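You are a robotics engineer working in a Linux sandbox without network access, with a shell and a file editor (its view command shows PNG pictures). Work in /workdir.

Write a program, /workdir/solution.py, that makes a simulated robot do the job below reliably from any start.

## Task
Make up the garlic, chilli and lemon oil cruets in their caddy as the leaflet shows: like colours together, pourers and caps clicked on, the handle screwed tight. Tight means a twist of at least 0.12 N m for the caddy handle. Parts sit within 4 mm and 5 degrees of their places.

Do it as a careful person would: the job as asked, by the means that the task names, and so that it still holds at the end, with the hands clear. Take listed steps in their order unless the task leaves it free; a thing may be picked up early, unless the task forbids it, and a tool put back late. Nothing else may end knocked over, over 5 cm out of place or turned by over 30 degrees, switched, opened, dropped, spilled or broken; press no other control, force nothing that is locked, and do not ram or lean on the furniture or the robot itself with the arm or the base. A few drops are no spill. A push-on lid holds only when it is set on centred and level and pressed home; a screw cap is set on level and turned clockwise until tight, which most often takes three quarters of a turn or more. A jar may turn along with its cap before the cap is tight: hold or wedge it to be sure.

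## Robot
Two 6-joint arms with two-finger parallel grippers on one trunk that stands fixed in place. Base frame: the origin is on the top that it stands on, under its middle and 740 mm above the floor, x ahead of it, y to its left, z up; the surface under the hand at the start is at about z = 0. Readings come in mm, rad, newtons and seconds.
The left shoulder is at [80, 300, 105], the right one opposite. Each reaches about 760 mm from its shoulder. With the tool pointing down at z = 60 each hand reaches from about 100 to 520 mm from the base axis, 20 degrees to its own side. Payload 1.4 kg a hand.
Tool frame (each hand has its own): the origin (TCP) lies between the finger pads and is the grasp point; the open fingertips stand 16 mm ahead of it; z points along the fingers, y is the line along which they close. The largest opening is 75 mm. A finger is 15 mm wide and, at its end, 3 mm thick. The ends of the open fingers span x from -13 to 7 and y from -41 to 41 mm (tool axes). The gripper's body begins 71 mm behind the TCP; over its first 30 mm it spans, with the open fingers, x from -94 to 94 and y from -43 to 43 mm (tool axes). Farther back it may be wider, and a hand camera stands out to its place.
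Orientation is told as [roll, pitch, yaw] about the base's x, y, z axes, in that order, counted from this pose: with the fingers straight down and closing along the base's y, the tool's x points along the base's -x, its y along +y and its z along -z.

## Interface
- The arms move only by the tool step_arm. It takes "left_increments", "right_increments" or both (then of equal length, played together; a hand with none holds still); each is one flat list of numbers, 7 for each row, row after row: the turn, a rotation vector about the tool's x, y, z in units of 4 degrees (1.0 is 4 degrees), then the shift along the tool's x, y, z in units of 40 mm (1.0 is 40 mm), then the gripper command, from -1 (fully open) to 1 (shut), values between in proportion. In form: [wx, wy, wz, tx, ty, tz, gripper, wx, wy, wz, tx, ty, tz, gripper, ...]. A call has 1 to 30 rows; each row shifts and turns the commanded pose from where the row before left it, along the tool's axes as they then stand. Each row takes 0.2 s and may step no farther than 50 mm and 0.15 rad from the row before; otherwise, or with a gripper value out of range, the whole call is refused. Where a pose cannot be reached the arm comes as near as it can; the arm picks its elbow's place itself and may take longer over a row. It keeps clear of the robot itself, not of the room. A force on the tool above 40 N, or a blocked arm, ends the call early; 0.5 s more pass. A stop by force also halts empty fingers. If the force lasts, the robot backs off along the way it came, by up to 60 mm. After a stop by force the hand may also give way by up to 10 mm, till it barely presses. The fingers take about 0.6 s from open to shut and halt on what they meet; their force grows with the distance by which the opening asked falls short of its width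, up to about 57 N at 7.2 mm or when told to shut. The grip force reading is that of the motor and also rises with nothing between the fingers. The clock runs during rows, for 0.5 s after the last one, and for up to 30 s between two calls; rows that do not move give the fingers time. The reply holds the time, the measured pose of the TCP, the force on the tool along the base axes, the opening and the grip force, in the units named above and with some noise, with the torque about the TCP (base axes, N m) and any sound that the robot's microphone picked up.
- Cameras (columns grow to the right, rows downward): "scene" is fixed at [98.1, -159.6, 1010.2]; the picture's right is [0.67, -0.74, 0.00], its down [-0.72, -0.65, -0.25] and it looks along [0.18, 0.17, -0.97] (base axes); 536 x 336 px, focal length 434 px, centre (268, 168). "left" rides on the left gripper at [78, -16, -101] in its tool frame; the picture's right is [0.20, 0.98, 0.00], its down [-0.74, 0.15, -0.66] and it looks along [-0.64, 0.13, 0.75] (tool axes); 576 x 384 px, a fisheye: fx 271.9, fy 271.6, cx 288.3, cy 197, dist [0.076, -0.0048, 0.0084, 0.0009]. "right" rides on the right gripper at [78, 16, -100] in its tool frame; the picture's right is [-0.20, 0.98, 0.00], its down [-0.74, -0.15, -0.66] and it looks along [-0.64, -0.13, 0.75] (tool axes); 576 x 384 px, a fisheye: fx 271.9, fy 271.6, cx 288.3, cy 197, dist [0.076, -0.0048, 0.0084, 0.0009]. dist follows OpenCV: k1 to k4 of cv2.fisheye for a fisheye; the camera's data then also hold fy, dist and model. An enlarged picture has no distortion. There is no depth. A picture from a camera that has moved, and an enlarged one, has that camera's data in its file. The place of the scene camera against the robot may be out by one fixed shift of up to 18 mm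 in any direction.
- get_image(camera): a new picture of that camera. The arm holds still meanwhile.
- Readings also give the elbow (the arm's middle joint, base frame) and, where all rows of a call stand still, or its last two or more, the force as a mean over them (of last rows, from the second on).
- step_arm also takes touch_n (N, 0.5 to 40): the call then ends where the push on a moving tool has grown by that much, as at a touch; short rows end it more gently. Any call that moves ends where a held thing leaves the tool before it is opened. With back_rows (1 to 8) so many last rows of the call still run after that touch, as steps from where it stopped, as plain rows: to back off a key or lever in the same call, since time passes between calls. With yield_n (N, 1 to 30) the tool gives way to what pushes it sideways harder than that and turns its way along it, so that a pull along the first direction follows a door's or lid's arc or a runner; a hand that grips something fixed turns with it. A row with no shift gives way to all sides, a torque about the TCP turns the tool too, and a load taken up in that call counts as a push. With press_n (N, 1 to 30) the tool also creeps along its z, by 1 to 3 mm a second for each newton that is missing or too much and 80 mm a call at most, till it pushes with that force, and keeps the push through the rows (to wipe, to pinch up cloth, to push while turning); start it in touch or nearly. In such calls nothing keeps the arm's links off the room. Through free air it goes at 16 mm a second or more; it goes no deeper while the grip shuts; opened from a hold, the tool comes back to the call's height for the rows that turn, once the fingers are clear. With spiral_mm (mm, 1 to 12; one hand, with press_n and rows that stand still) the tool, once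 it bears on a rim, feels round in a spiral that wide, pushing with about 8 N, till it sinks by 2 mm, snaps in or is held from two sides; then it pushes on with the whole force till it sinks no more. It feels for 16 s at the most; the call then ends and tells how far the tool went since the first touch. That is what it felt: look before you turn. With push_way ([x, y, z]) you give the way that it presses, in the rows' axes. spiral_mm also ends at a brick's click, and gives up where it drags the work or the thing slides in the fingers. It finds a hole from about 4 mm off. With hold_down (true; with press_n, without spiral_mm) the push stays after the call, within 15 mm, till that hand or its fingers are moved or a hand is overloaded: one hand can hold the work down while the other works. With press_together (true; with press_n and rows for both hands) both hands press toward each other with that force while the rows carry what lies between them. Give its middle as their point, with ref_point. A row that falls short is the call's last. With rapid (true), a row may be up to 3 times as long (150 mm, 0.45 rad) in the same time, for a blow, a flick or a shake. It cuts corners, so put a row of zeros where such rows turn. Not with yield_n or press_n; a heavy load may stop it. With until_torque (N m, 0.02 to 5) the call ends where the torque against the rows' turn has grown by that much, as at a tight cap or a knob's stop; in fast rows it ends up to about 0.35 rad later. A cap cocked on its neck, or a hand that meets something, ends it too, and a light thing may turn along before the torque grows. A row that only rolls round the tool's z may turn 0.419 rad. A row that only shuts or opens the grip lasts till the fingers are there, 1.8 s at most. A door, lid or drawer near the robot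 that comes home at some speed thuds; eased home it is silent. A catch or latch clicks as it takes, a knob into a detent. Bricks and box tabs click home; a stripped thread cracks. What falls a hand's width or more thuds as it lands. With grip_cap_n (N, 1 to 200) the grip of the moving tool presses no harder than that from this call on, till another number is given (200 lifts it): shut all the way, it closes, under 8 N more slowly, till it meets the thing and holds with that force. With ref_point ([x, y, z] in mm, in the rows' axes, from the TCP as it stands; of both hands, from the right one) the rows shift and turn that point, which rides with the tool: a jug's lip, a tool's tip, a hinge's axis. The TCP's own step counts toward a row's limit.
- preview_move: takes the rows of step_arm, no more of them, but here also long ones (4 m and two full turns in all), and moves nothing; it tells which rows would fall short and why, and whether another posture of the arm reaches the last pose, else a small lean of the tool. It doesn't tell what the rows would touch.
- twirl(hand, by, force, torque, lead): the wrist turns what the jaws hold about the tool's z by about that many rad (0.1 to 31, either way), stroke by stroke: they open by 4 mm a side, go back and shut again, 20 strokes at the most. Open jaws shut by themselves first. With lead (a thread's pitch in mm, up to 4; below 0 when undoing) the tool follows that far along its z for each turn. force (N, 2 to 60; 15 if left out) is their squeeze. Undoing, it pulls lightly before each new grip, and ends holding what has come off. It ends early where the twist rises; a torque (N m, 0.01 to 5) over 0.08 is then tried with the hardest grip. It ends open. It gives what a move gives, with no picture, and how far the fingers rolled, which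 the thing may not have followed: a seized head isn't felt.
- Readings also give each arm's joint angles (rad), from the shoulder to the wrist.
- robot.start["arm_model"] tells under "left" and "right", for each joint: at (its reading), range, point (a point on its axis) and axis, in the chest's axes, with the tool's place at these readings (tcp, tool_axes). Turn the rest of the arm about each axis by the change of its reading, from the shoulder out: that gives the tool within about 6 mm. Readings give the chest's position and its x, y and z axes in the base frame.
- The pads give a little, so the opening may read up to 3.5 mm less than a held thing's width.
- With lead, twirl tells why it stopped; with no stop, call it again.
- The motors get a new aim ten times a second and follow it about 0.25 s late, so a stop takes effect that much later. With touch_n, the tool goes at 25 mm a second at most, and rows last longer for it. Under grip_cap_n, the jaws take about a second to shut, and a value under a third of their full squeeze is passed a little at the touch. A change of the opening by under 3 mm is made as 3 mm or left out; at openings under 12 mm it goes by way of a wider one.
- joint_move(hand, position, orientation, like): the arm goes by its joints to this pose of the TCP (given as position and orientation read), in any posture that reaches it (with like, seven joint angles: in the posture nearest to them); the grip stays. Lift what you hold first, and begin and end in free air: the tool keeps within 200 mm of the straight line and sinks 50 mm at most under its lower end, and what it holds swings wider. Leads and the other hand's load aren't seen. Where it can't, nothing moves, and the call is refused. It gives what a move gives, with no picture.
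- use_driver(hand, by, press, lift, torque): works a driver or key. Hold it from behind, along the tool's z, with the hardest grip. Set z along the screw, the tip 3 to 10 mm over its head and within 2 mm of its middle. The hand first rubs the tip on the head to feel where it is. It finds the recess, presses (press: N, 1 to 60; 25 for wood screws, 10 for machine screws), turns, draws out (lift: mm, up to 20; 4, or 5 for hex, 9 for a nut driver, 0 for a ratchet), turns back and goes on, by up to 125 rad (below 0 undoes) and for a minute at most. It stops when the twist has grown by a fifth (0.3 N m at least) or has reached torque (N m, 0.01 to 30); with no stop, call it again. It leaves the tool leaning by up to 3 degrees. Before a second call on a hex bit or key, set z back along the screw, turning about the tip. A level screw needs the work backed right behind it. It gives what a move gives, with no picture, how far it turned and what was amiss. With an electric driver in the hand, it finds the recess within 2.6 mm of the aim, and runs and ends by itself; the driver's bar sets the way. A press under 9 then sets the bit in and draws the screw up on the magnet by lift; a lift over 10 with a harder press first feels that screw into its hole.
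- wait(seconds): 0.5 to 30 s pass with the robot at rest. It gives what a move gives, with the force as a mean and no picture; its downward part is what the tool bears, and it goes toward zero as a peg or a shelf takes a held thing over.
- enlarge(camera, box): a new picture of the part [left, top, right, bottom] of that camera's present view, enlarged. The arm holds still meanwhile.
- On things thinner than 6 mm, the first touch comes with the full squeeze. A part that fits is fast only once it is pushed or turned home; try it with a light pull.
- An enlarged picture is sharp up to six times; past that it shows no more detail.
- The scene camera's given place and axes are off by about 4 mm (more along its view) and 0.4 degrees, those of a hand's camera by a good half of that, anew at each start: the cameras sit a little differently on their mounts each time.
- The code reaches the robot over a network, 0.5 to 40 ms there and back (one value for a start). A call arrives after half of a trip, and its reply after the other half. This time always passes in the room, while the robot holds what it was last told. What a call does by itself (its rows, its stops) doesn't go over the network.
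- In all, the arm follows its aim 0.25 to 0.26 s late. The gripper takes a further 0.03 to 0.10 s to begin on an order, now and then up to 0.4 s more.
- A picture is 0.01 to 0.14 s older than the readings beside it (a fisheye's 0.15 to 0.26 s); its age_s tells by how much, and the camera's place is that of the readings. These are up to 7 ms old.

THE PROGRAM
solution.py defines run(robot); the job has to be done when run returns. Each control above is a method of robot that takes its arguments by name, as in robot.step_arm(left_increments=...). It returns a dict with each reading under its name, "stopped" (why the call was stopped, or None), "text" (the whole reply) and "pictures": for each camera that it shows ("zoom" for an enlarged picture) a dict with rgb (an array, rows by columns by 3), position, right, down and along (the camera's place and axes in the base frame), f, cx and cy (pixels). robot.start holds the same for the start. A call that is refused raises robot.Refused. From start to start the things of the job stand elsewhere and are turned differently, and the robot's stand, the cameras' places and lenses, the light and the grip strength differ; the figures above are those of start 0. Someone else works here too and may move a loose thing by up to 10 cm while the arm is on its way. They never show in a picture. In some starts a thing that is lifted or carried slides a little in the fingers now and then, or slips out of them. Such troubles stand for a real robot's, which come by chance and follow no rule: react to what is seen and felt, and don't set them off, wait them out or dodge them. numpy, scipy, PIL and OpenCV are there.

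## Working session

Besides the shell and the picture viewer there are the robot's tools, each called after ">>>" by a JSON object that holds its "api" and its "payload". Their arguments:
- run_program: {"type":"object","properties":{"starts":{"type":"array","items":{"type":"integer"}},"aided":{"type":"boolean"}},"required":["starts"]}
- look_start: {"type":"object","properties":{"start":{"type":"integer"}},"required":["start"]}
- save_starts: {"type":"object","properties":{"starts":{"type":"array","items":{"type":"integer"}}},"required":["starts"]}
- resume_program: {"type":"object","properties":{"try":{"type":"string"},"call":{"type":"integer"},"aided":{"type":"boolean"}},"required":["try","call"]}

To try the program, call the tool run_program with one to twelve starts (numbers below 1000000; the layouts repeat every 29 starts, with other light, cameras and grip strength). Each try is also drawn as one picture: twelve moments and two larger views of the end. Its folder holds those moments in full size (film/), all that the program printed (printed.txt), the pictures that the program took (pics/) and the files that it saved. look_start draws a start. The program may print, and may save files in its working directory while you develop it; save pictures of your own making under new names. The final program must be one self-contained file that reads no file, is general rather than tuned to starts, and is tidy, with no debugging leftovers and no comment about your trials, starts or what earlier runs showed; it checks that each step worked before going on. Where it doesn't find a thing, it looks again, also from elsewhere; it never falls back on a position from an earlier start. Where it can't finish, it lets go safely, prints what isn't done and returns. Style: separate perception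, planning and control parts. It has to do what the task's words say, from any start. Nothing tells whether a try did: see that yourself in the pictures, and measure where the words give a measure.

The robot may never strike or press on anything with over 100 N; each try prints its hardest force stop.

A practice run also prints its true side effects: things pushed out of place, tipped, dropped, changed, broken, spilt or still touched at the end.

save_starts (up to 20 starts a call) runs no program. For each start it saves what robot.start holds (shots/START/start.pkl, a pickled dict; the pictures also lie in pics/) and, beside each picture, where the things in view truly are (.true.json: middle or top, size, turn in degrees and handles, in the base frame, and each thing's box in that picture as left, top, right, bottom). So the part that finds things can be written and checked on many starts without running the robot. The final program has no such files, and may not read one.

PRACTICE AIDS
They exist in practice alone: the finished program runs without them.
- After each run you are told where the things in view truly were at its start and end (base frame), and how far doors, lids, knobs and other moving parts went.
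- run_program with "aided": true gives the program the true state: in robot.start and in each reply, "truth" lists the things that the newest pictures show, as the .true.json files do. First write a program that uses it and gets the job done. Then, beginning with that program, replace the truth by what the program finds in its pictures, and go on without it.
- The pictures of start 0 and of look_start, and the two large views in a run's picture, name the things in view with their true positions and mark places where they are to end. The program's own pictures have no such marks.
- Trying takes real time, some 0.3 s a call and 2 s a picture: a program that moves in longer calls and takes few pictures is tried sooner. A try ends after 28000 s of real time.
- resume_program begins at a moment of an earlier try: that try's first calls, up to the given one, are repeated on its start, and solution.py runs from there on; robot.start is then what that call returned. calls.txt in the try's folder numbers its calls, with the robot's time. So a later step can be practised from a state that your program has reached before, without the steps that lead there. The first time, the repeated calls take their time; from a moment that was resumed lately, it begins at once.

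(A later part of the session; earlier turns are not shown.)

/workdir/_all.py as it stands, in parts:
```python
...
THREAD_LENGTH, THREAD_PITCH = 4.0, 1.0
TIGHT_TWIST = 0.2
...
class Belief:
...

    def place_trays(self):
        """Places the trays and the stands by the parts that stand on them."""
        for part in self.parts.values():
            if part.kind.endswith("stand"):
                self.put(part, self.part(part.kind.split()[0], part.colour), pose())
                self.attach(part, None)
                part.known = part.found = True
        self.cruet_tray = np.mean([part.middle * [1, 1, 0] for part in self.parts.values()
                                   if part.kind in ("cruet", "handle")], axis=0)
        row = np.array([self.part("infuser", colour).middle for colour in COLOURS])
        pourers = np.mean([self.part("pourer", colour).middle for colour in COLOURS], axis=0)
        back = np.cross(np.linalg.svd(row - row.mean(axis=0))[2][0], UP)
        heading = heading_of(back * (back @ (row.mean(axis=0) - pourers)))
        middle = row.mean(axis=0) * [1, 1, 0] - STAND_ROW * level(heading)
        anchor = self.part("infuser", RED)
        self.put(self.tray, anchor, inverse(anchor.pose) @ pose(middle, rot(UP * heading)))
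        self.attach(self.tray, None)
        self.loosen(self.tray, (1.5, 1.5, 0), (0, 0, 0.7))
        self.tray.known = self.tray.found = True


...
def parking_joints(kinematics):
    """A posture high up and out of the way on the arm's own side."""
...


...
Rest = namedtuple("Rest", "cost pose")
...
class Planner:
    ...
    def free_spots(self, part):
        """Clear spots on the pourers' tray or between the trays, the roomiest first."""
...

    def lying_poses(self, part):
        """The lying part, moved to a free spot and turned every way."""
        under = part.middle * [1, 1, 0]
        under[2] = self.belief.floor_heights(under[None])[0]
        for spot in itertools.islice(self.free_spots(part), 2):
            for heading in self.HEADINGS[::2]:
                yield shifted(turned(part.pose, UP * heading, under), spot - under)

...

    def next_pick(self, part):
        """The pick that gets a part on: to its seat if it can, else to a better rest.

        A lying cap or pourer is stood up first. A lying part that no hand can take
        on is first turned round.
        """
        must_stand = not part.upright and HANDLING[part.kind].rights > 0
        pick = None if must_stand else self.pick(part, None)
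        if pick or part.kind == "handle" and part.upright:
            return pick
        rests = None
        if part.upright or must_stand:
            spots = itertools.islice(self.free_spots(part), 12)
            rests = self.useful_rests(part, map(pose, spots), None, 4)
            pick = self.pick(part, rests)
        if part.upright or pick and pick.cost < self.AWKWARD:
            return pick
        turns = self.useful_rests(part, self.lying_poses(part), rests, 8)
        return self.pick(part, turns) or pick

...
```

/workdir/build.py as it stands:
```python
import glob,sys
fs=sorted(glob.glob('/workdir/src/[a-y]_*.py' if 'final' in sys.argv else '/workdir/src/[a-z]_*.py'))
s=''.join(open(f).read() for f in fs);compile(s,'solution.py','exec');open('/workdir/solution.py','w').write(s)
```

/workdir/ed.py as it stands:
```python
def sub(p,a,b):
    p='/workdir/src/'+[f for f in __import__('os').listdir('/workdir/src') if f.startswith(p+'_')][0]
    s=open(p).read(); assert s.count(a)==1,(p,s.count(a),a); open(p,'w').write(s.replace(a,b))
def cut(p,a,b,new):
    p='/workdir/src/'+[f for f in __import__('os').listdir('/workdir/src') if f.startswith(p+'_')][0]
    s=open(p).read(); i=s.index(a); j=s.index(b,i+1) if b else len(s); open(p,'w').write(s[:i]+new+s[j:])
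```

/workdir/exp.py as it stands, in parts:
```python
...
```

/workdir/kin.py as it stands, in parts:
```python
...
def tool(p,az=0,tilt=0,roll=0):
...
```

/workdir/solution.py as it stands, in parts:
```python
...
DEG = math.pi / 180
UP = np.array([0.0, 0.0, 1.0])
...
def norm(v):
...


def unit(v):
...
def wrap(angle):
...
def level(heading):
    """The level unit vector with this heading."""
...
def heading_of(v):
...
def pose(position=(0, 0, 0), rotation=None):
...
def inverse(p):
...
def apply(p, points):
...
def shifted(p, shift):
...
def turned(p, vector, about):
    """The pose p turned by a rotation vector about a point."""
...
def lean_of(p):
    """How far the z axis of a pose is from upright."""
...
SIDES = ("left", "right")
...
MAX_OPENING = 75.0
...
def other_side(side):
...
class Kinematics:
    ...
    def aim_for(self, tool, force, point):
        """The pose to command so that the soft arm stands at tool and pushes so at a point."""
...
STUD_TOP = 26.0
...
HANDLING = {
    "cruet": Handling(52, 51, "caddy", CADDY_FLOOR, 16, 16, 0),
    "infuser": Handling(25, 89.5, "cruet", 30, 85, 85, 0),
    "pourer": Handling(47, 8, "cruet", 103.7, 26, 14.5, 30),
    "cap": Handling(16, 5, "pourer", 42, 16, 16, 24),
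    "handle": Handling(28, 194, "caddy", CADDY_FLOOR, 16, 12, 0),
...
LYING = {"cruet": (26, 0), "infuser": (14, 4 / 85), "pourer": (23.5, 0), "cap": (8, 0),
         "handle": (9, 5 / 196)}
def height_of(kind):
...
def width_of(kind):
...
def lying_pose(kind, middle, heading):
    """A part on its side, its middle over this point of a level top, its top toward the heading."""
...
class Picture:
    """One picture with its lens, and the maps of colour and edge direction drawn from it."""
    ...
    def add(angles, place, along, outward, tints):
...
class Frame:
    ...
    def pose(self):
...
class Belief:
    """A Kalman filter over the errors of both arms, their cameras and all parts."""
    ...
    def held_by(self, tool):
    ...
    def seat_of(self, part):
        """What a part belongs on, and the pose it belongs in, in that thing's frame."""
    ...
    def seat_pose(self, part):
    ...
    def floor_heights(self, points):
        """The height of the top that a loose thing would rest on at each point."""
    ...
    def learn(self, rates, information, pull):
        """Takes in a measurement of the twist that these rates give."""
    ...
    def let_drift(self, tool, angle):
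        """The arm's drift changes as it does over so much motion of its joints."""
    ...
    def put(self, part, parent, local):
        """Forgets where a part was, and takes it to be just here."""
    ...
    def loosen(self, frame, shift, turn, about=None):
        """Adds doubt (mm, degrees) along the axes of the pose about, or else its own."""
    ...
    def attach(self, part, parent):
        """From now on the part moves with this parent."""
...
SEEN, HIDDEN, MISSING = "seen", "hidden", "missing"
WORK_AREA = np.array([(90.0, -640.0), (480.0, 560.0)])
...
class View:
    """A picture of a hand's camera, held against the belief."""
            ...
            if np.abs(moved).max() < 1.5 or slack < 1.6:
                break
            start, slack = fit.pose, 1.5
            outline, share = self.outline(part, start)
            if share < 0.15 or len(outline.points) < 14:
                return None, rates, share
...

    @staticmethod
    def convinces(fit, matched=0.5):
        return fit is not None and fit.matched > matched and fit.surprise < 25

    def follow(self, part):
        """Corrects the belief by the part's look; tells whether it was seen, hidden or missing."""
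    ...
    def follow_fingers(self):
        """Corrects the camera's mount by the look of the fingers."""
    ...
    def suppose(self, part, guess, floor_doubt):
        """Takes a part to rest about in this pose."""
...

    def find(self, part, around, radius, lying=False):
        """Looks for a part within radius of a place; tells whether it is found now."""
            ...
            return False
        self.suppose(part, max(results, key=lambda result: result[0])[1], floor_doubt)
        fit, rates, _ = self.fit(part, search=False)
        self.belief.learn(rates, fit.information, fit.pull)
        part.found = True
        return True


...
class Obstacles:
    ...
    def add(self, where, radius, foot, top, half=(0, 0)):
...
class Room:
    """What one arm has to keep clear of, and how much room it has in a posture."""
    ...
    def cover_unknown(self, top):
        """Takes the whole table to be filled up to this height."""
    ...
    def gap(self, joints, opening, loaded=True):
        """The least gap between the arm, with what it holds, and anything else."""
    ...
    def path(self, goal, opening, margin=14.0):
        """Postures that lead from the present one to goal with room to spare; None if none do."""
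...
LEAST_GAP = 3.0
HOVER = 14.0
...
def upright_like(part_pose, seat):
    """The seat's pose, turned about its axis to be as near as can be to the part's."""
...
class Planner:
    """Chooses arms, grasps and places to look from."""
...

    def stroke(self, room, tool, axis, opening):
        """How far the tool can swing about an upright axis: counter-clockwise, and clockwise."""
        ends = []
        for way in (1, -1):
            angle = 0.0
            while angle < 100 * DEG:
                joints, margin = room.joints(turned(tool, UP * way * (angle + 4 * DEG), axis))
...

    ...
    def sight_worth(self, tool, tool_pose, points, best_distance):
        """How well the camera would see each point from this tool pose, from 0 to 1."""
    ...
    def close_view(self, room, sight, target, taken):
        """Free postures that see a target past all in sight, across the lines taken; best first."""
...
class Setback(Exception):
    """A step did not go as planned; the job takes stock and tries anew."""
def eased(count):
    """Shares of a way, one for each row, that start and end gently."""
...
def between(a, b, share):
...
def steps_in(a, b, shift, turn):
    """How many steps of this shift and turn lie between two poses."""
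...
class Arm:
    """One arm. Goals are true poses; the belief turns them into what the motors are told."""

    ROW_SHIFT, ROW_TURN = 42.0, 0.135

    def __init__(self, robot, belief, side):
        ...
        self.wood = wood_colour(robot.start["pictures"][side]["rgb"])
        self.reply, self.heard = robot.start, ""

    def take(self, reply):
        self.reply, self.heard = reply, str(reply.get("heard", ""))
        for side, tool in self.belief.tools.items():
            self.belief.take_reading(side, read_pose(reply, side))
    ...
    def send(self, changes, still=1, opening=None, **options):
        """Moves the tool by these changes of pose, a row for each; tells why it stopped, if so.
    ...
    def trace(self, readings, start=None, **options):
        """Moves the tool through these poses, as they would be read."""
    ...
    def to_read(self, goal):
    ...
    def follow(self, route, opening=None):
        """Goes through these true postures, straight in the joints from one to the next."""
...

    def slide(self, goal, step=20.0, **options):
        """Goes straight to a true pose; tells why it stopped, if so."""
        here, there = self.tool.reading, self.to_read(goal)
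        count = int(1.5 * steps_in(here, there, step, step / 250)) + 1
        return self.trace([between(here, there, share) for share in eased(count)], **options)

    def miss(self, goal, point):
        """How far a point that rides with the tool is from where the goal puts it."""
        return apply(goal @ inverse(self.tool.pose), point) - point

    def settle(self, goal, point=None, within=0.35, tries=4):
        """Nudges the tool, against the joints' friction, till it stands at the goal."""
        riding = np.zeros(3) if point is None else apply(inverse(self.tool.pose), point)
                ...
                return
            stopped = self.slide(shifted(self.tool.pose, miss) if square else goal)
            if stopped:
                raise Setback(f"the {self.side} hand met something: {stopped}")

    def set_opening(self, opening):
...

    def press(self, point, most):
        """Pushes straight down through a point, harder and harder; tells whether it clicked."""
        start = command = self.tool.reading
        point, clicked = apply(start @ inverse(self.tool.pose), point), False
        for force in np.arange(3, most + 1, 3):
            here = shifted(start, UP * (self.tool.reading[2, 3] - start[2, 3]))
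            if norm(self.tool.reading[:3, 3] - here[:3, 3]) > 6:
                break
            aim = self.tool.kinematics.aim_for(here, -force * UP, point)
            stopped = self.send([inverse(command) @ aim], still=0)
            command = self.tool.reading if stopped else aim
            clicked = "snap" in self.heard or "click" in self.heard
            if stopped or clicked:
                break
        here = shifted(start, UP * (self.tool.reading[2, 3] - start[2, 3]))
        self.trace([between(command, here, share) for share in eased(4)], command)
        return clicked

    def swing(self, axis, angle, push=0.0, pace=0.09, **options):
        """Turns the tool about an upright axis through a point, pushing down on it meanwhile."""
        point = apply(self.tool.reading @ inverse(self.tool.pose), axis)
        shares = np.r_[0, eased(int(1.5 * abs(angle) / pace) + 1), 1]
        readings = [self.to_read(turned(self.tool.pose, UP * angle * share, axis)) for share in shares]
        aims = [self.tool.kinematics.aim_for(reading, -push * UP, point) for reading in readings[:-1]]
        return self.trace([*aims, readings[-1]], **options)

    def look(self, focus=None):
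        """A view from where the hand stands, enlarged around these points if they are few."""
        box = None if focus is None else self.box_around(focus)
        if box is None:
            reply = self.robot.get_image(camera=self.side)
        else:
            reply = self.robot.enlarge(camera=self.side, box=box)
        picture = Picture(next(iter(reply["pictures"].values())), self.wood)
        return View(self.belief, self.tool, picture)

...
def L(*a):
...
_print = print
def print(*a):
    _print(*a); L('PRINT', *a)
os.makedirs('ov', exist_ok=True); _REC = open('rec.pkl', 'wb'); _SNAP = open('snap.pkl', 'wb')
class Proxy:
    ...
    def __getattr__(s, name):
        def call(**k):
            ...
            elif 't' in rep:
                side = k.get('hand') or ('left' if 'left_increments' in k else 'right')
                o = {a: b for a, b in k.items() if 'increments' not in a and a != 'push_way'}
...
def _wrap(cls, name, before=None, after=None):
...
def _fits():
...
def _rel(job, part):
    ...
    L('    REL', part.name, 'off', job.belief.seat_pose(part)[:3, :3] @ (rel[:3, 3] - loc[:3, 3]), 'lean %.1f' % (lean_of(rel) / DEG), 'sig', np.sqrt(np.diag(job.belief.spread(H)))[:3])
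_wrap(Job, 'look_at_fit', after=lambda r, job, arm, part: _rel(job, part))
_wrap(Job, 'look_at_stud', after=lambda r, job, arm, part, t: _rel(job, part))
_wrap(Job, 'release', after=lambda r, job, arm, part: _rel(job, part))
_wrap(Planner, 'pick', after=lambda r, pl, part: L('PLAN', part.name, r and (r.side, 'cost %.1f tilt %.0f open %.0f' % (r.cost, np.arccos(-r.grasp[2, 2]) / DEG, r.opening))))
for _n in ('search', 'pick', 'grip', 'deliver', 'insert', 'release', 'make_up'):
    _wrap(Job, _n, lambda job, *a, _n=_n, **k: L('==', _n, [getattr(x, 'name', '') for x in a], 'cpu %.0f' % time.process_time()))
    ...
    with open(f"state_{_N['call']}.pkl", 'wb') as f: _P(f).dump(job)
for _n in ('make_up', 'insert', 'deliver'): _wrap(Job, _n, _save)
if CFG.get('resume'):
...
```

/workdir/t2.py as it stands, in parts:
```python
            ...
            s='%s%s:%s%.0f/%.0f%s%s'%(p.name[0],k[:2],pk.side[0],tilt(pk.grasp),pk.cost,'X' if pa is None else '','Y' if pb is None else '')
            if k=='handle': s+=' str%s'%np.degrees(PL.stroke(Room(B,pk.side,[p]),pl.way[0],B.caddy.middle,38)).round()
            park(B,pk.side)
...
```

```bash
cd /workdir; python3 - <<'E'
from ed import *
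# ---------- control
sub('f','''        self.reply, self.heard = robot.start, ""

    def take(self, reply):
        self.reply, self.heard = reply, str(reply.get("heard", ""))
''','''        self.clicks = 0

    def take(self, reply):
        self.clicks += any(sound in str(reply.get("heard")) for sound in ("snap", "click"))
''')
cut('f','    def slide(','    def miss(','''    def slide(self, goal, step=20.0, **options):
        """Goes straight to a true pose."""
        here, there = self.tool.reading, self.to_read(goal)
        count = int(1.5 * steps_in(here, there, step, step / 250)) + 1
        stopped = self.trace([between(here, there, share) for share in eased(count)], **options)
        if stopped:
            raise Setback(f"the {self.side} hand was stopped: {stopped}")

    def lift(self, height):
        self.slide(shifted(self.tool.pose, UP * height))

''')
sub('f','''            stopped = self.slide(shifted(self.tool.pose, miss) if square else goal)
            if stopped:
                raise Setback(f"the {self.side} hand met something: {stopped}")
''','''            self.slide(shifted(self.tool.pose, miss) if square else goal)
''')
cut('f','    def press(','    def look(','''    def press(self, point, most):
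        """Pushes straight down through a point, harder and harder, till it clicks."""
        start = command = self.tool.reading
        point, clicks = apply(start @ inverse(self.tool.pose), point), self.clicks
        for force in np.arange(3, most + 1, 3):
            here = shifted(start, UP * (self.tool.reading[2, 3] - start[2, 3]))
            if norm(self.tool.reading[:3, 3] - here[:3, 3]) > 6:
                break
            aim = self.tool.kinematics.aim_for(here, -force * UP, point)
            stopped = self.send([inverse(command) @ aim], still=0)
            command = self.tool.reading if stopped else aim
            if stopped or self.clicks > clicks:
                break
        here = shifted(start, UP * (self.tool.reading[2, 3] - start[2, 3]))
        self.trace([between(command, here, share) for share in eased(4)], command)

    def swing(self, axis, angle, push=0.0, **options):
        """Turns the tool about an upright axis through a point, pushing down on it meanwhile.

        Tells why it stopped, if so.
        """
        start = self.tool.pose
        point = apply(self.tool.reading @ inverse(start), axis)
        shares = np.r_[0, eased(int(1.5 * abs(angle) / self.SWING_TURN) + 1), 1]
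        readings = [self.to_read(turned(start, UP * angle * share, axis)) for share in shares]
        aims = [self.tool.kinematics.aim_for(each, -push * UP, point) for each in readings[:-1]]
        return self.trace([*aims, readings[-1]], **options)

    def twist(self, count=1):
        """How hard the tool is held back from turning clockwise, in N m."""
        return np.mean([self.take(self.robot.wait(seconds=0.5))[self.side + "_torque"][2]
                        for _ in range(count)])

''')
sub('f','ROW_SHIFT, ROW_TURN = 42.0, 0.135','ROW_SHIFT, ROW_TURN, SWING_TURN = 42.0, 0.135, 0.09')
# ---------- belief
sub('c','''    def place_trays(self):''','''    def let_go(self, part):
        """The part has been left on the table, where it settles."""
        under = (part.pose[:3, 3] if part.upright else part.middle) * [1, 1, 0]
        under[2] = self.floor_heights(under[None])[0]
        rest = pose(under) if part.upright else lying_pose(
            part.kind, under, heading_of(part.pose[:3, 2]))
        self.put(part, None, rest)
        self.loosen(part, (3, 3, 0.5), (0.2, 0.2, 0 if part.upright else 8), pose(under))

    def place_trays(self):''')
# ---------- eyes
sub('d','''    def find(self, part, around''','''    def way_round(self, part):
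        """By how much a lying part matches better as it is believed to lie than end for end."""
        merits = []
        before = part.parent, part.local, self.belief.covariance.copy()
        for guess in (part.pose, turned(part.pose, UP * math.pi, part.middle)):
            self.suppose(part, guess, 1.0)
            fit, _, _ = self.fit(part, search=False)
            merits.append(fit.matched if fit else 0)
        part.parent, part.local, self.belief.covariance = before
        return merits[0] - merits[1]

    def find(self, part, around''')
sub('e','''    def next_pick(self, part):''','''    def still_fits(self, part, plan):
        """Whether a pick can be made, now that more is known of where things are."""
        room = Room(self.belief, plan.side)
        joints, _ = room.joints(part.pose @ plan.grasp)
        return joints is not None and room.gap(joints, plan.opening) > LEAST_GAP - 1.5

    def next_pick(self, part):''')
E
cat > src/g_job.py <<'E'


# ======================================================================
# The job
# ======================================================================

class Unfinished(Exception):
    """The job cannot go on."""


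def around(where, radius, heights):
    """Points that frame an upright stretch of a thing with this pose."""
    ring = [radius * level(k * math.pi / 4) for k in range(8)]
    return apply(where, [point + UP * z for point in ring for z in heights])


def around_part(part):
    return around(part.pose, width_of(part.kind) / 2 + 6, (0, height_of(part.kind)))


class Job:
    ORDER = ("cruet", "infuser", "pourer", "cap", "handle")
    NEIGHBOURS = {"caddy": (), "cruet": ("cruet", "handle"), "handle": ("cruet",),
                  "infuser": ("infuser", "pourer"), "pourer": ("infuser", "pourer"),
                  "cap": ("cap", "pourer")}
    TRIES = 12

    def __init__(self, robot):
        self.robot, self.belief = robot, Belief(robot.start)
        self.planner = Planner(self.belief)
        self.arms = {side: Arm(robot, self.belief, side) for side in SIDES}
        self.parked = set()
        self.sightings = {part: 0 for part in self.belief.parts.values()}
        self.finger_looks = {side: 0 for side in SIDES}
        self.rests = None
        self.screwed = 0.0

    def parts_of(self, *kinds):
        return [part for kind in kinds for part in self.belief.parts.values() if part.kind == kind]

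    # ---- getting about

    def room(self, side, without=()):
        room = Room(self.belief, side, without)
        tops = [part.top for part in self.parts_of("caddy", *self.ORDER) if not part.located]
        if tops:
            room.cover_unknown(max(tops) + 4)
        return room

    def travel(self, arm, joints, opening=None):
        """Takes the arm to a posture along a free path."""
        route = self.room(arm.side).path(joints, max(opening or 0, arm.tool.opening))
        if route is None:
            raise Setback(f"the {arm.side} arm has no free path")
        self.parked.discard(arm.side)
        arm.follow(route, opening)

    def travel_to(self, arm, tool, opening=None):
        joints, _ = self.room(arm.side).joints(tool)
        if joints is None:
            raise Setback("a pose is out of reach")
        self.travel(arm, joints, opening)

    def park(self, arm):
        if arm.side not in self.parked:
            self.travel(arm, parking_joints(arm.tool.kinematics))
            self.parked.add(arm.side)

    def use(self, side):
        """The arm of this side, once the other one is out of the way."""
        self.park(self.arms[other_side(side)])
        return self.arms[side]

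    def rise(self, arm):
        """Lifts a hand straight up from where it starts, tilting it as far as the wrist needs."""
        room, start, route = self.room(arm.side), arm.tool.pose, []
        outward = level(heading_of(start[:3, 3] - room.kinematics.base))
        for height in (170, 215, 275):
            higher = shifted(start, UP * (height - start[2, 3]))
            for tilt in np.arange(0, 61, 3) * DEG:
                joints, margin = room.joints(
                    turned(higher, np.cross(outward, UP) * tilt, higher[:3, 3]))
                if margin > 4 * DEG:
                    route.append(joints)
                    break
        arm.follow(route)

    # ---- looking

    def take_in(self, view, parts=None):
        """Follows the parts (or all) in a view, and gives the verdict on each."""
        verdicts = {}
        for part in parts or self.parts_of("caddy", "pourer", "cruet", "infuser", "cap", "handle",
                                           "tray"):
            verdicts[part] = view.follow(part) if part.located else HIDDEN
            self.sightings[part] += verdicts[part] == SEEN
            part.known |= self.sightings[part] >= 2
        return verdicts

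    def likely_place(self, part):
        if part.known:
            return part.middle * [1, 1, 0]
        near = [other.middle for other in self.parts_of(*self.NEIGHBOURS[part.kind]) if other.found]
        return np.mean(near, axis=0) * [1, 1, 0] if near else None

    def chances(self, part, points):
        """How likely a part that is not found is to be at each point."""
        place = self.likely_place(part)
        if place is None:
            return np.exp(-0.5 * (((points - [300, 50, 20]) / [90, 300, 1]) ** 2).sum(axis=1))
        return np.exp(-0.5 * (np.linalg.norm(points - place, axis=1) / 90) ** 2) + 0.01

    def search(self, parts):
        """Looks from more and more places till each part has been seen twice."""
        x, y = np.meshgrid(*(np.arange(a, b, 40) for a, b in WORK_AREA.T))
        points = np.column_stack([x.ravel(), y.ravel(), np.full(x.size, 20.0)])
        unseen = {part: np.ones(len(points)) for part in parts}
        for _ in range(20):
            wanted = [part for part in parts if not part.found or self.sightings[part] < 2]
            if not wanted:
                return
            goals, weights = [points], [np.zeros(len(points))]
            for part in wanted:
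                if part.found:
                    goals.append(apply(part.pose, [0 * UP, UP * height_of(part.kind)]))
                    weights.append([0.5, 0.5])
                else:
                    chances = self.chances(part, points) * unseen[part]
                    weights[0] += chances / chances.sum()
            view = self.look_out(np.vstack(goals), np.concatenate(weights))
            self.take_stock(view, wanted)
            worth = self.planner.sight_worth(view.tool, view.tool.pose, points, 400)
            for part in parts:
                unseen[part] *= 1 - 0.85 * worth
        lost = [part.name for part in parts if not part.found]
        if lost:
            raise Unfinished("not found: " + ", ".join(lost))

    def look_out(self, points, weights):
        """A view, by an empty hand, from where most of the weighted points are in sight."""
        rooms = [self.room(side) for side, tool in self.belief.tools.items()
                 if self.belief.held_by(tool) is None]
        for room, joints in itertools.islice(self.planner.view(rooms, points, weights, 330), 12):
            try:
                arm = self.use(room.tool.side)
                self.travel(arm, joints, MAX_OPENING)
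            except Setback:
                continue
            view = arm.look()
            if self.finger_looks[arm.side] < 3:
                self.finger_looks[arm.side] += view.follow_fingers()
            return view
        raise Unfinished("there is no place to look from")

    def take_stock(self, view, wanted):
        """Follows all that has been found, and looks for those of the wanted that have not."""
        for part, verdict in self.take_in(view).items():
            if verdict == MISSING and part in wanted and self.sightings[part] < 2:
                part.found = False
        for part in wanted:
            if not part.found and self.find(view, part):
                self.sightings[part] = 1

    def find(self, view, part):
        place = self.likely_place(part)
        place, radius = (np.zeros(3), 900) if place is None else (place, 330)
        if part.kind == "handle" and radius > 330:
            return False
        may_lie = part.kind == "cap" or (part.known and part.kind != "caddy")
        return view.find(part, place, radius) or (may_lie and view.find(part, place, radius, True))

    def lose(self, part, why):
        """Notes that a part is no longer where it was believed to be."""
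        if part.parent is not None:
            self.belief.attach(part, None)
        part.found = part.seated = False
        self.sightings[part] = 0
        raise Setback(f"the {part.name} {why}")

    def survey(self):
        for arm in self.arms.values():
            picture = Picture(self.robot.start["pictures"][arm.side], arm.wood)
            self.finger_looks[arm.side] += View(self.belief, arm.tool, picture).follow_fingers()
        for arm in self.arms.values():
            self.rise(arm)
        self.search(self.parts_of("caddy", "pourer", "infuser", "cruet", "cap", "handle"))
        self.belief.place_trays()

    # ---- picking up

    def reach_for(self, part):
        """Brings the open fingers of the best hand round a part, looking on the way."""
        plan = self.planner.next_pick(part)
        if plan is None:
            raise Unfinished(f"there is no way to take the {part.name}")
        arm, self.rests = self.use(plan.side), plan.rests
        self.travel_to(arm, shifted(part.pose @ plan.grasp, UP * plan.rise), plan.opening)
        above = arm.tool.pose
        try:
            for rise in (20, 0):
                self.look_at_pick(arm, part, plan)
                goal = shifted(part.pose @ plan.grasp, UP * rise)
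                arm.settle(shifted(goal, UP * (arm.tool.pose[2, 3] - goal[2, 3])), within=2.0)
                arm.slide(goal, **({} if rise else {"touch_n": 12}))
                arm.settle(goal, within=2.0 if rise else 0.6)
            self.look_at_pick(arm, part, plan)
            arm.settle(part.pose @ plan.grasp, within=0.6)
        except Setback:
            arm.lift(above[2, 3] - arm.tool.pose[2, 3])
            raise
        return arm

    def look_at_pick(self, arm, part, plan):
        planned = part.middle
        focus = around_part(part)
        if part.kind == "handle":
            focus = around(part.pose, 20, (120, height_of(part.kind)))
        view = arm.look(focus)
        if self.take_in(view, [part, self.belief.tray])[part] != SEEN:
            self.lose(part, "is not where it was")
        if not part.upright and view.way_round(part) < -0.03:
            view.suppose(part, turned(part.pose, UP * math.pi, part.middle), 1.0)
            view.refit(part)
            raise Setback(f"the {part.name} lies the other way round")
        if norm(part.middle - planned) > 14 or not self.planner.still_fits(part, plan):
            raise Setback(f"the {part.name} needs another grasp")

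    def close_on(self, arm, part):
        width = HANDLING[part.kind].width
        opening = arm.set_opening(width - 9)
        if not -4.5 < opening - width < 1.5:
            arm.set_opening(max(opening, width) + 12)
            arm.lift(40)
            raise Setback(f"the fingers did not close on the {part.name}")

    def pick(self, part):
        arm = self.reach_for(part)
        self.close_on(arm, part)
        self.belief.grasp(part, arm.tool)
        arm.lift(30)
        self.check_hold(part)

    def check_hold(self, part):
        if part.held and part.parent.opening < HANDLING[part.kind].width - 6:
            self.lose(part, "slipped out of the fingers")

    # ---- putting down

    def carry(self, part):
        """Takes a held part to its seat, or to the rest that its pick was planned for."""
        arm, handling = self.use(part.parent.side), HANDLING[part.kind]
        if self.rests is None and self.is_over_seat(part):
            arm.slide(self.goal_over_seat(part, handling.clear + HOVER))
        else:
            placing = self.placing(arm, part)
            self.travel_to(arm, placing.way[-1])
            self.check_hold(part)
            self.take_in(arm.look())
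            if self.rests is not None:
                return self.set_down(arm, part, placing.way[0] @ part.local)
        return self.mount_handle(arm, part) if part.kind == "handle" else self.insert(arm, part)

    def placing(self, arm, part):
        """The way to where the part is to go, or failing that to any free spot."""
        room, grasp = self.room(arm.side), inverse(part.local)
        placing = self.planner.placing(room, part, grasp, self.rests)
        if placing is None:
            self.rests = self.planner.any_rests(part)
            placing = self.planner.placing(room, part, grasp, self.rests)
        if placing is None:
            raise Unfinished(f"there is no way to put the {part.name} down")
        return placing

    def set_down(self, arm, part, rest):
        arm.slide(shifted(rest @ inverse(part.local), UP * 6))
        arm.slide(rest @ inverse(part.local), step=8)
        arm.press(part.middle, 3)
        arm.set_opening(HANDLING[part.kind].width + 14)
        self.belief.let_go(part)
        arm.lift(45)
        if self.take_in(arm.look(around_part(part)), [part])[part] != SEEN:
            self.lose(part, "did not stay where it was put")

    # ---- putting in place

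    def goal_over_seat(self, part, rise):
        """The tool's pose that holds the part upright, so high above its seat."""
        seat = self.belief.seat_pose(part) @ pose(UP * rise)
        return upright_like(part.pose, seat) @ inverse(part.local)

    def off_seat(self, part):
        """Where the part's foot is, from its seat."""
        return apply(inverse(self.belief.seat_pose(part)), part.pose[:3, 3])

    def is_over_seat(self, part):
        return part.upright and norm(self.off_seat(part)[:2]) < 15

    def supports_of(self, part):
        """What the part will rest on, from the caddy up."""
        support = self.belief.seat_of(part)[0]
        return [support] if support.kind == "caddy" else [*self.supports_of(support), support]

    def look_at_fit(self, arm, part, eye):
        """Sees, with the camera of the arm eye, where the held part and its seat are."""
        handling, supports = HANDLING[part.kind], self.supports_of(part)
        radius = width_of(part.kind) / 2 + 6
        focus = around(self.belief.seat_pose(part), max(radius, 28), handling.sight)
        if eye is arm:
            focus = np.vstack([focus, around(part.pose, radius, (0, height_of(part.kind)))])
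        self.check_hold(part)
        self.belief.loosen(part, (0.15, 0.02, 0.15), (0.05, 0.3, 0.05), arm.tool.pose)
        verdicts = self.take_in(eye.look(focus), [*supports, part])
        of_supports = [verdicts[support] for support in supports]
        if MISSING in of_supports and SEEN not in of_supports:
            self.lose(self.belief.caddy, "is not where it was")
        if verdicts[part] != SEEN:
            raise Setback(f"the {part.name} is not seen in the fingers")

    def approach(self, arm, part, choose_eye):
        """Comes down to just above where the fit gets close, looking on the way."""
        handling = HANDLING[part.kind]
        for height in (handling.clear + 7, handling.entry + 4):
            arm.settle(self.goal_over_seat(part, height), part.pose[:3, 3], 1.0)
            self.look_at_fit(arm, part, choose_eye())
        arm.settle(self.goal_over_seat(part, handling.entry + 2), part.pose[:3, 3], 0.5)

    def lower(self, arm, part, to, enough):
        """Lowers a part in small steps, keeping it centred, till it is there or rests."""
        entry, aim = HANDLING[part.kind].entry, self.off_seat(part)[2]
        while aim > to:
            aim = max(to, aim - (3.5 if aim > entry - 9 else 14))
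            arm.slide(self.goal_over_seat(part, aim), step=8)
            before = self.off_seat(part)[2]
            if before > aim + 2.5:
                arm.press(part.middle, 6)
                aim = self.off_seat(part)[2]
                if aim > before - 1.5:
                    break
        if self.off_seat(part)[2] > enough:
            raise Setback(f"the {part.name} did not go in")

    def insert(self, arm, part):
        push, clicks = HANDLING[part.kind].push, arm.clicks
        self.approach(arm, part, lambda: arm)
        self.lower(arm, part, 0.5 if push else -1, 5)
        if push and arm.clicks == clicks:
            arm.press(part.middle, push)
        if push and arm.clicks == clicks:
            raise Setback(f"the {part.name} did not click")
        self.belief.let_drift(arm.tool, 0.5)
        self.release(arm, part)
        self.confirm(arm, part)

    def release(self, arm, part, height=0.0):
        """Lets go of a part that is so high above its seat, and takes the hand away."""
        support, local = self.belief.seat_of(part)
        arm.set_opening(HANDLING[part.kind].width + 12)
        local = upright_like(inverse(support.pose) @ part.pose, shifted(local, UP * height))
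        self.belief.put(part, support, local)
        loose = 0.8 if part.kind in ("cruet", "infuser") else 0.2
        self.belief.loosen(part, (loose, loose, 2 * loose), (loose, loose, 0))
        arm.lift(25)

    def confirm(self, arm, part):
        """Checks by eye that a part sits in its place, from other sides too if need be."""
        handling, parts = HANDLING[part.kind], [*self.supports_of(part), part]
        focus = around(part.pose, 35, (min(handling.sight), height_of(part.kind)))
        verdict = self.take_in(arm.look(focus), parts)[part]
        for _ in range(3):
            if verdict != SEEN:
                verdict = self.take_in(self.look_out(focus, np.ones(len(focus))), parts)[part]
        if verdict != SEEN:
            self.lose(part, "is not seen in its place")
        if not handling.push and (norm(self.off_seat(part)) > 4 or lean_of(part.pose) > 5 * DEG):
            raise Setback(f"the {part.name} does not sit right")
        part.seated = True

    # ---- the handle

    def watch(self, part, target, taken):
        """Turns the free hand's camera on a held part, from a new side if there is one."""
        arm = self.arms[other_side(part.parent.side)]
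        room, sight = self.room(arm.side), self.room(arm.side, [part, self.belief.caddy])
        for joints in itertools.islice(self.planner.close_view(room, sight, target, taken), 6):
            try:
                self.travel(arm, joints)
            except Setback:
                continue
            taken.append(unit(arm.tool.camera.pose[:3, 3] - target))
            self.take_in(arm.look())
            return arm
        raise Setback(f"there is no place to watch the {part.name} from")

    def mount_handle(self, arm, part):
        """Brings the handle in between the cruets and starts it on the stud's thread."""
        if not self.is_over_seat(part):
            self.watch(part, apply(part.pose, UP * 10), [])
            arm.slide(self.goal_over_seat(part, HANDLING[part.kind].clear + HOVER), step=15)
        self.use(arm.side)
        stud, taken = apply(self.belief.caddy.pose, UP * STUD_TOP), []
        back, forth = self.planner.stroke(self.room(arm.side), self.goal_over_seat(part, 10), stud)
        arm.swing(stud, back)
        self.approach(arm, part, lambda: self.watch(part, stud, taken))
        self.lower(arm, part, 1, THREAD_LENGTH + 4)
        self.use(arm.side)
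        arm.swing(part.middle, -back - forth, push=4)
        height = arm.tool.pose[2, 3]
        arm.lift(7)
        if arm.tool.pose[2, 3] > height + 3:
            raise Setback("the handle has not caught its thread")
        arm.lift(-7)
        self.screwed = back + forth
        self.release(arm, part, THREAD_LENGTH)

    def tighten(self, part):
        """Screws the handle down, stroke by stroke, till it holds back hard."""
        arm, width = self.reach_for(part), HANDLING[part.kind].width
        knob = apply(part.pose, UP * 205)
        back, forth = self.planner.stroke(self.room(arm.side, [part]), arm.tool.pose, knob)
        start, begun = turned(arm.tool.pose, UP * back, knob), self.screwed
        turns_in_thread, free = THREAD_LENGTH / THREAD_PITCH, [0.0]

        def behind():
            return wrap(heading_of(start[:3, 1]) - heading_of(arm.tool.pose[:3, 1]))

        while self.screwed < 2 * math.pi * (turns_in_thread + 1):
            arm.swing(knob, behind())
            sunk = THREAD_PITCH * (self.screwed - begun) / (2 * math.pi)
            arm.settle(shifted(start, -UP * sunk), within=0.8)
            self.close_on(arm, part)
            stopped = arm.swing(knob, -back - forth, until_torque=TIGHT_TWIST)
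            self.screwed += behind()
            twist = arm.twist()
            if stopped or twist > np.median(free) + TIGHT_TWIST / 2:
                arm.swing(knob, -3 * DEG)
                if arm.twist(4) > np.median(free) + TIGHT_TWIST:
                    self.release(arm, part)
                    if self.screwed < 2 * math.pi * (turns_in_thread - 1):
                        raise Unfinished("the handle jams before it is down")
                    part.seated = True
                    return
            free.append(twist)
            arm.set_opening(width + 12)
        raise Unfinished("the handle does not get tight")

    # ---- the whole job

    def advance(self, part):
        """Takes the next step with a part, whatever state it is in."""
        self.check_hold(part)
        self.search([each for each in (*self.supports_of(part), part) if not each.found])
        if part.held:
            self.carry(part)
        elif part.kind == "handle" and part.parent is self.belief.caddy:
            self.tighten(part)
        else:
            self.pick(part)

    def make_up(self, part):
        for _ in range(self.TRIES):
            try:
                self.advance(part)
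            except Setback as setback:
                print("Trying again:", setback)
            if part.seated:
                return
        raise Unfinished(f"the {part.name} will not go to its place")

    def run(self):
        self.survey()
        for part in self.parts_of(*self.ORDER):
            self.make_up(part)
        for arm in self.arms.values():
            self.park(arm)


def run(robot):
    try:
        Job(robot).run()
    except Unfinished as why:
        print("Not done:", why)
E
python3 - <<'E'
from ed import *
sub('e','''    def stroke(self, room, tool, axis, opening):
        """How far the tool can swing about an upright axis: counter-clockwise, and clockwise."""
        ends = []
''','''    @staticmethod
    def stroke(room, tool, axis):
        """How far the hand can swing about the handle: counter-clockwise, and clockwise."""
        ends, opening = [], HANDLING["handle"].width + 12
''')
sub('e','while angle < 100 * DEG:','while angle < 80 * DEG:')
sub('e','''    def lying_poses(self, part):''','''    def any_rests(self, part):
        """Rests for a held part that cannot be brought to where it was meant to go."""
        spots = list(itertools.islice(self.free_spots(part), 5))
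        if part.upright and part.kind != "handle":
            return [Rest(0, pose(spot)) for spot in spots]
        under = part.middle - UP * LYING[part.kind][0]
        return [Rest(0, shifted(turned(part.pose, UP * heading, under), spot - under))
                for spot in spots for heading in self.HEADINGS if not part.upright]

    def lying_poses(self, part):''')
sub('d','''        self.suppose(part, max(results, key=lambda result: result[0])[1], floor_doubt)
        fit, rates, _ = self.fit(part, search=False)
        self.belief.learn(rates, fit.information, fit.pull)
''','''        self.suppose(part, max(results, key=lambda result: result[0])[1], floor_doubt)
        self.refit(part)
''')
sub('d','''    def way_round(self, part):''','''    def refit(self, part):
        fit, rates, _ = self.fit(part, search=False)
        self.belief.learn(rates, fit.information, fit.pull)

    def way_round(self, part):''')
sub('z',"_wrap(Job, 'look_at_fit', after=lambda r, job, arm, part: _rel(job, part))\n_wrap(Job, 'look_at_stud', after=lambda r, job, arm, part, t: _rel(job, part))\n_wrap(Job, 'release', after=lambda r, job, arm, part: _rel(job, part))\n_wrap(Planner, 'pick', after=lambda r, pl, part: L('PLAN', part.name, r and (r.side, 'cost %.1f tilt %.0f open %.0f' % (r.cost, np.arccos(-r.grasp[2, 2]) / DEG, r.opening))))\nfor _n in ('search', 'pick', 'grip', 'deliver', 'insert', 'release', 'make_up'):",
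"_wrap(Job, 'look_at_fit', after=lambda r, job, arm, part, e: _rel(job, part))\n_wrap(Job, 'confirm', after=lambda r, job, arm, part: _rel(job, part))\n_wrap(View, 'way_round', after=lambda r, v, part: L('    WAY', '%.2f' % r, _fits()[0], 'head %.0f' % (heading_of(part.pose[:3, 2]) / DEG)))\n_wrap(Planner, 'next_pick', after=lambda r, pl, part: L('PLAN', part.name, r and (r.side, 'cost %.1f tilt %.0f open %.0f' % (r.cost, np.arctan2(-r.grasp[2, 0], -r.grasp[2, 2]) / DEG, r.opening), r.rests and len(r.rests))))\n_wrap(Planner, 'stroke', after=lambda r, *a: L('STROKE', np.degrees(r))); Planner.stroke = staticmethod(Planner.stroke)\nfor _n in ('pick', 'close_on', 'carry', 'insert', 'set_down', 'release', 'make_up', 'mount_handle', 'tighten'):")
sub('z',"for _n in ('make_up', 'insert', 'deliver'): _wrap(Job, _n, _save)","_wrap(Job, 'advance', _save)")
sub('z',"    _print(*a); L('PRINT', *a)","    _print(*a); L('PRINT', '#%d' % _N['call'], *a)")
sub('z',"side = k.get('hand') or ('left' if 'left_increments' in k else 'right')","side = _N['side'] = k.get('hand') or ('left' if 'left_increments' in k else 'right' if 'right_increments' in k else _N.get('side', 'left'))")
E
sed -i 's/np.degrees(PL.stroke(Room(B,pk.side,\[p\]),pl.way\[0\],B.caddy.middle,38))/np.degrees(PL.stroke(Room(B,pk.side,[p]),pl.way[0],B.caddy.middle))/' t2.py
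rm -f exp.py; echo '{}' > cfg.json; python3 build.py; python3 -m pyflakes solution.py 2>&1 | head
```

```text
python3.13: No module named pyflakes
```

>>> {"api": "run_program", "payload": {"starts": [30,2,5,22], "aided": true}}

```text
start 30: the program ran to its end; ended at 395 s after 323 calls; force stops 0; side effects: oc garlic infuser is still touched; picture: runs/023_start30/film.png
truly, at the start (base frame, mm): cruet caddy middle [251.0, 138.0, 15.0], turned -3.0 degrees; garlic oil cruet middle [258.0, 337.0, 62.0], turned -90.0 degrees; garlic infuser middle [390.0, -180.0, 54.0], turned -90.0 degrees; chilli oil cruet middle [370.0, 337.0, 62.0], turned -90.0 degrees; chilli infuser middle [390.0, -30.0, 54.0], turned -90.0 degrees; lemon oil cruet middle [280.0, 435.0, 62.0], turned -90.0 degrees; lemon infuser middle [390.0, -105.0, 54.0], turned -90.0 degrees; white pourer middle [312.0, -105.0, 33.0], turned -90.0 degrees; white spout cap middle [246.0, -35.0, 15.0], turned -90.0 degrees; red pourer middle [312.0, -183.0, 33.0], turned -90.0 degrees; red spout cap middle [246.0, -105.0, 15.0], turned -90.0 degrees; yellow pourer middle [312.0, -27.0, 33.0], turned -90.0 degrees; yellow spout cap middle [248.0, -149.0, 12.0], turned -61.0 degrees; caddy handle middle [385.0, 435.0, 114.0], turned -90.0 degrees; cruet tray middle [320.0, 385.0, 13.0], turned -90.0 degrees; pourer tray middle [320.0, -105.0, 13.0], turned -90.0 degrees
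truly, at the end (base frame, mm): cruet caddy middle [251.0, 138.0, 15.0], turned -3.0 degrees; garlic oil cruet middle [255.0, 192.0, 72.0], turned -154.0 degrees; garlic infuser middle [256.0, 194.0, 95.0], turned -31.0 degrees; chilli oil cruet middle [205.0, 115.0, 72.0], turned -138.0 degrees; chilli infuser middle [390.0, -30.0, 54.0], turned -90.0 degrees; lemon oil cruet middle [294.0, 109.0, 72.0], turned -154.0 degrees; lemon infuser middle [390.0, -105.0, 54.0], turned -90.0 degrees; white pourer middle [312.0, -105.0, 33.0], turned -90.0 degrees; white spout cap middle [246.0, -35.0, 15.0], turned -90.0 degrees; red pourer middle [312.0, -183.0, 33.0], turned -90.0 degrees; red spout cap middle [246.0, -105.0, 15.0], turned -90.0 degrees; yellow pourer middle [312.0, -27.0, 33.0], turned -90.0 degrees; yellow spout cap middle [251.0, -150.0, 11.0], turned -24.0 degrees; caddy handle middle [385.0, 435.0, 114.0], turned -90.0 degrees; cruet tray middle [320.0, 385.0, 13.0], turned -90.0 degrees; pourer tray middle [320.0, -105.0, 13.0], turned -90.0 degrees
Trying again: the white infuser is not where it was
Trying again: the white infuser did not go in
Trying again: the white infuser did not go in
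Trying again: the white infuser did not go in
Trying again: the white infuser did not go in
Trying again: the white infuser did not go in
Trying again: the white infuser did not go in
Trying again: the white infuser did not go in
Trying again: the white infuser did not go in
Trying again: the white infuser did not go in
Trying again: the white infuser did not go in
Not done: the white infuser will not go to its place
calls 323 pics 56 cpu 44

start 2: the program ran to its end; ended at 452 s after 343 calls; force stops 0; side effects: none; picture: runs/023_start2/film.png
truly, at the start (base frame, mm): cruet caddy middle [183.0, 116.0, 15.0], turned 0.0 degrees; garlic oil cruet middle [206.0, 289.0, 62.0], turned -93.0 degrees; garlic infuser middle [340.0, -230.0, 54.0], turned -90.0 degrees; chilli oil cruet middle [318.0, 284.0, 62.0], turned -93.0 degrees; chilli infuser middle [340.0, -80.0, 54.0], turned -90.0 degrees; lemon oil cruet middle [233.0, 386.0, 62.0], turned -93.0 degrees; lemon infuser middle [340.0, -155.0, 54.0], turned -90.0 degrees; white pourer middle [262.0, -155.0, 33.0], turned -90.0 degrees; white spout cap middle [196.0, -85.0, 15.0], turned -90.0 degrees; red pourer middle [262.0, -233.0, 33.0], turned -90.0 degrees; red spout cap middle [196.0, -155.0, 15.0], turned -90.0 degrees; yellow pourer middle [262.0, -77.0, 33.0], turned -90.0 degrees; yellow spout cap middle [173.0, -227.0, 12.0], turned 168.0 degrees; caddy handle middle [337.0, 381.0, 114.0], turned -93.0 degrees; cruet tray middle [270.0, 334.0, 13.0], turned -93.0 degrees; leaflet middle [543.0, -165.0, 133.0], turned -89.0 degrees
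truly, at the end (base frame, mm): cruet caddy middle [183.0, 116.0, 15.0], turned 0.0 degrees; garlic oil cruet middle [184.0, 169.0, 72.0], turned -139.0 degrees; garlic infuser middle [184.0, 170.0, 94.0], turned -29.0 degrees; chilli oil cruet middle [138.0, 91.0, 72.0], turned -168.0 degrees; chilli infuser middle [139.0, 91.0, 94.0], turned -119.0 degrees; lemon oil cruet middle [229.0, 91.0, 72.0], turned 177.0 degrees; lemon infuser middle [230.0, 92.0, 94.0], turned -60.0 degrees; white pourer middle [184.0, 169.0, 147.0], turned -75.0 degrees; white spout cap middle [196.0, -85.0, 15.0], turned -90.0 degrees; red pourer middle [138.0, 90.0, 147.0], turned -30.0 degrees; red spout cap middle [196.0, -155.0, 15.0], turned -90.0 degrees; yellow pourer middle [262.0, -77.0, 33.0], turned -90.0 degrees; yellow spout cap middle [170.0, -228.0, 11.0], turned -154.0 degrees; caddy handle middle [337.0, 381.0, 114.0], turned -93.0 degrees; cruet tray middle [270.0, 334.0, 13.0], turned -93.0 degrees; pourer tray middle [270.0, -155.0, 13.0], turned -90.0 degrees
Trying again: the white infuser is not where it was
Trying again: the white infuser did not go in
Trying again: the white infuser did not go in
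Trying again: the right arm has no free path
Trying again: the right arm has no free path
Trying again: the right arm has no free path
Trying again: the right arm has no free path
Trying again: the right arm has no free path
Trying again: the right arm has no free path
Trying again: the right arm has no free path
Trying again: the right arm has no free path
Trying again: the right arm has no free path
Trying again: the right arm has no free path
Trying again: the right arm has no free path
Trying again: the right arm has no free path
Not done: the yellow pourer will not go to its place
calls 343 pics 69 cpu 59

start 5: the program ran to its end; ended at 83 s after 47 calls; force stops 0; side effects: none; picture: runs/023_start5/film.png
truly, at the start (base frame, mm): cruet caddy middle [372.0, 93.0, 15.0], turned -20.0 degrees; garlic oil cruet middle [258.0, 287.0, 62.0], turned -90.0 degrees; garlic infuser middle [390.0, -230.0, 54.0], turned -90.0 degrees; chilli oil cruet middle [370.0, 287.0, 62.0], turned -90.0 degrees; chilli infuser middle [390.0, -80.0, 54.0], turned -90.0 degrees; lemon oil cruet middle [280.0, 385.0, 62.0], turned -90.0 degrees; lemon infuser middle [390.0, -155.0, 54.0], turned -90.0 degrees; white pourer middle [312.0, -155.0, 33.0], turned -90.0 degrees; white spout cap middle [246.0, -85.0, 15.0], turned -90.0 degrees; red pourer middle [312.0, -233.0, 33.0], turned -90.0 degrees; red spout cap middle [246.0, -155.0, 15.0], turned -90.0 degrees; yellow pourer middle [312.0, -77.0, 33.0], turned -90.0 degrees; yellow spout cap middle [222.0, -247.0, 12.0], turned -114.0 degrees; caddy handle middle [385.0, 385.0, 114.0], turned -90.0 degrees; cruet tray middle [320.0, 335.0, 13.0], turned -90.0 degrees; pourer tray middle [320.0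, -155.0, 13.0], turned -90.0 degrees
truly, at the end (base frame, mm): cruet caddy middle [372.0, 93.0, 15.0], turned -20.0 degrees; garlic oil cruet middle [390.0, 142.0, 72.0], turned -123.0 degrees; garlic infuser middle [390.0, -230.0, 54.0], turned -90.0 degrees; chilli oil cruet middle [370.0, 287.0, 62.0], turned -90.0 degrees; chilli infuser middle [390.0, -80.0, 54.0], turned -90.0 degrees; lemon oil cruet middle [280.0, 385.0, 62.0], turned -90.0 degrees; lemon infuser middle [390.0, -155.0, 54.0], turned -90.0 degrees; white pourer middle [312.0, -155.0, 33.0], turned -90.0 degrees; red pourer middle [312.0, -233.0, 33.0], turned -90.0 degrees; yellow pourer middle [312.0, -77.0, 33.0], turned -90.0 degrees; yellow spout cap middle [222.0, -247.0, 12.0], turned -114.0 degrees; caddy handle middle [385.0, 385.0, 114.0], turned -90.0 degrees; cruet tray middle [320.0, 335.0, 13.0], turned -90.0 degrees; pourer tray middle [320.0, -155.0, 13.0], turned -90.0 degrees; leaflet middle [607.0, -179.0, 133.0], turned -91.0 degrees; dishcloth middle [114.0, -653.0, 13.0], its own corners [[255.0, -620.0, 1.0], [194.0, -765.0, 1.0], [-2.0, -648.0, 1.0], [50.0, -492.0, 1.0]], 41% lying open
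Trying again: the left arm has no free path
Trying again: the left arm has no free path
Trying again: the left arm has no free path
Trying again: the left arm has no free path
Trying again: the left arm has no free path
Trying again: the left arm has no free path
Trying again: the left arm has no free path
Trying again: the left arm has no free path
Trying again: the left arm has no free path
Trying again: the left arm has no free path
Trying again: the left arm has no free path
Trying again: the left arm has no free path
Not done: the red cruet will not go to its place
calls 47 pics 12 cpu 22

start 22: the program ran to its end; ended at 520 s after 407 calls; force stops 0; side effects: none; picture: runs/023_start22/film.png
truly, at the start (base frame, mm): cruet caddy middle [233.0, -155.0, 15.0], turned 177.0 degrees; garlic oil cruet middle [275.0, 25.0, 62.0], turned -80.0 degrees; garlic infuser middle [386.0, -494.0, 54.0], turned -90.0 degrees; chilli oil cruet middle [385.0, 44.0, 62.0], turned -80.0 degrees; chilli infuser middle [387.0, -344.0, 54.0], turned -90.0 degrees; lemon oil cruet middle [280.0, 125.0, 62.0], turned -80.0 degrees; lemon infuser middle [387.0, -419.0, 54.0], turned -90.0 degrees; white pourer middle [309.0, -418.0, 33.0], turned -90.0 degrees; white spout cap middle [243.0, -348.0, 15.0], turned -90.0 degrees; red pourer middle [308.0, -496.0, 33.0], turned -90.0 degrees; red spout cap middle [243.0, -418.0, 15.0], turned -90.0 degrees; yellow pourer middle [309.0, -340.0, 33.0], turned -90.0 degrees; yellow spout cap middle [219.0, -520.0, 11.0], turned 165.0 degrees; caddy handle middle [384.0, 143.0, 114.0], turned -80.0 degrees; cruet tray middle [328.0, 82.0, 13.0], turned -80.0 degrees; pourer tray middle [317.0, -418.0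, 13.0], turned -90.0 degrees
truly, at the end (base frame, mm): cruet caddy middle [233.0, -155.0, 15.0], turned 177.0 degrees; garlic oil cruet middle [230.0, -207.0, 72.0], turned -129.0 degrees; garlic infuser middle [231.0, -207.0, 94.0], turned -49.0 degrees; chilli oil cruet middle [280.0, -132.0, 72.0], turned -114.0 degrees; chilli infuser middle [280.0, -132.0, 94.0], turned -50.0 degrees; lemon oil cruet middle [190.0, -126.0, 72.0], turned -114.0 degrees; lemon infuser middle [190.0, -125.0, 94.0], turned -21.0 degrees; white pourer middle [230.0, -207.0, 147.0], turned -34.0 degrees; white spout cap middle [230.0, -207.0, 171.0], turned -19.0 degrees; red pourer middle [280.0, -132.0, 147.0], turned -4.0 degrees; red spout cap middle [280.0, -132.0, 171.0], turned -21.0 degrees; yellow pourer middle [190.0, -126.0, 147.0], turned -19.0 degrees; yellow spout cap middle [219.0, -520.0, 11.0], turned 165.0 degrees; caddy handle middle [384.0, 143.0, 114.0], turned -80.0 degrees; pourer tray middle [317.0, -418.0, 13.0], turned -90.0 degrees; leaflet middle [593.0, -365.0, 133.0], turned -84.0 degrees
Trying again: the yellow cap is not where it was
Not done: there is no way to take the yellow cap
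calls 407 pics 84 cpu 68
```

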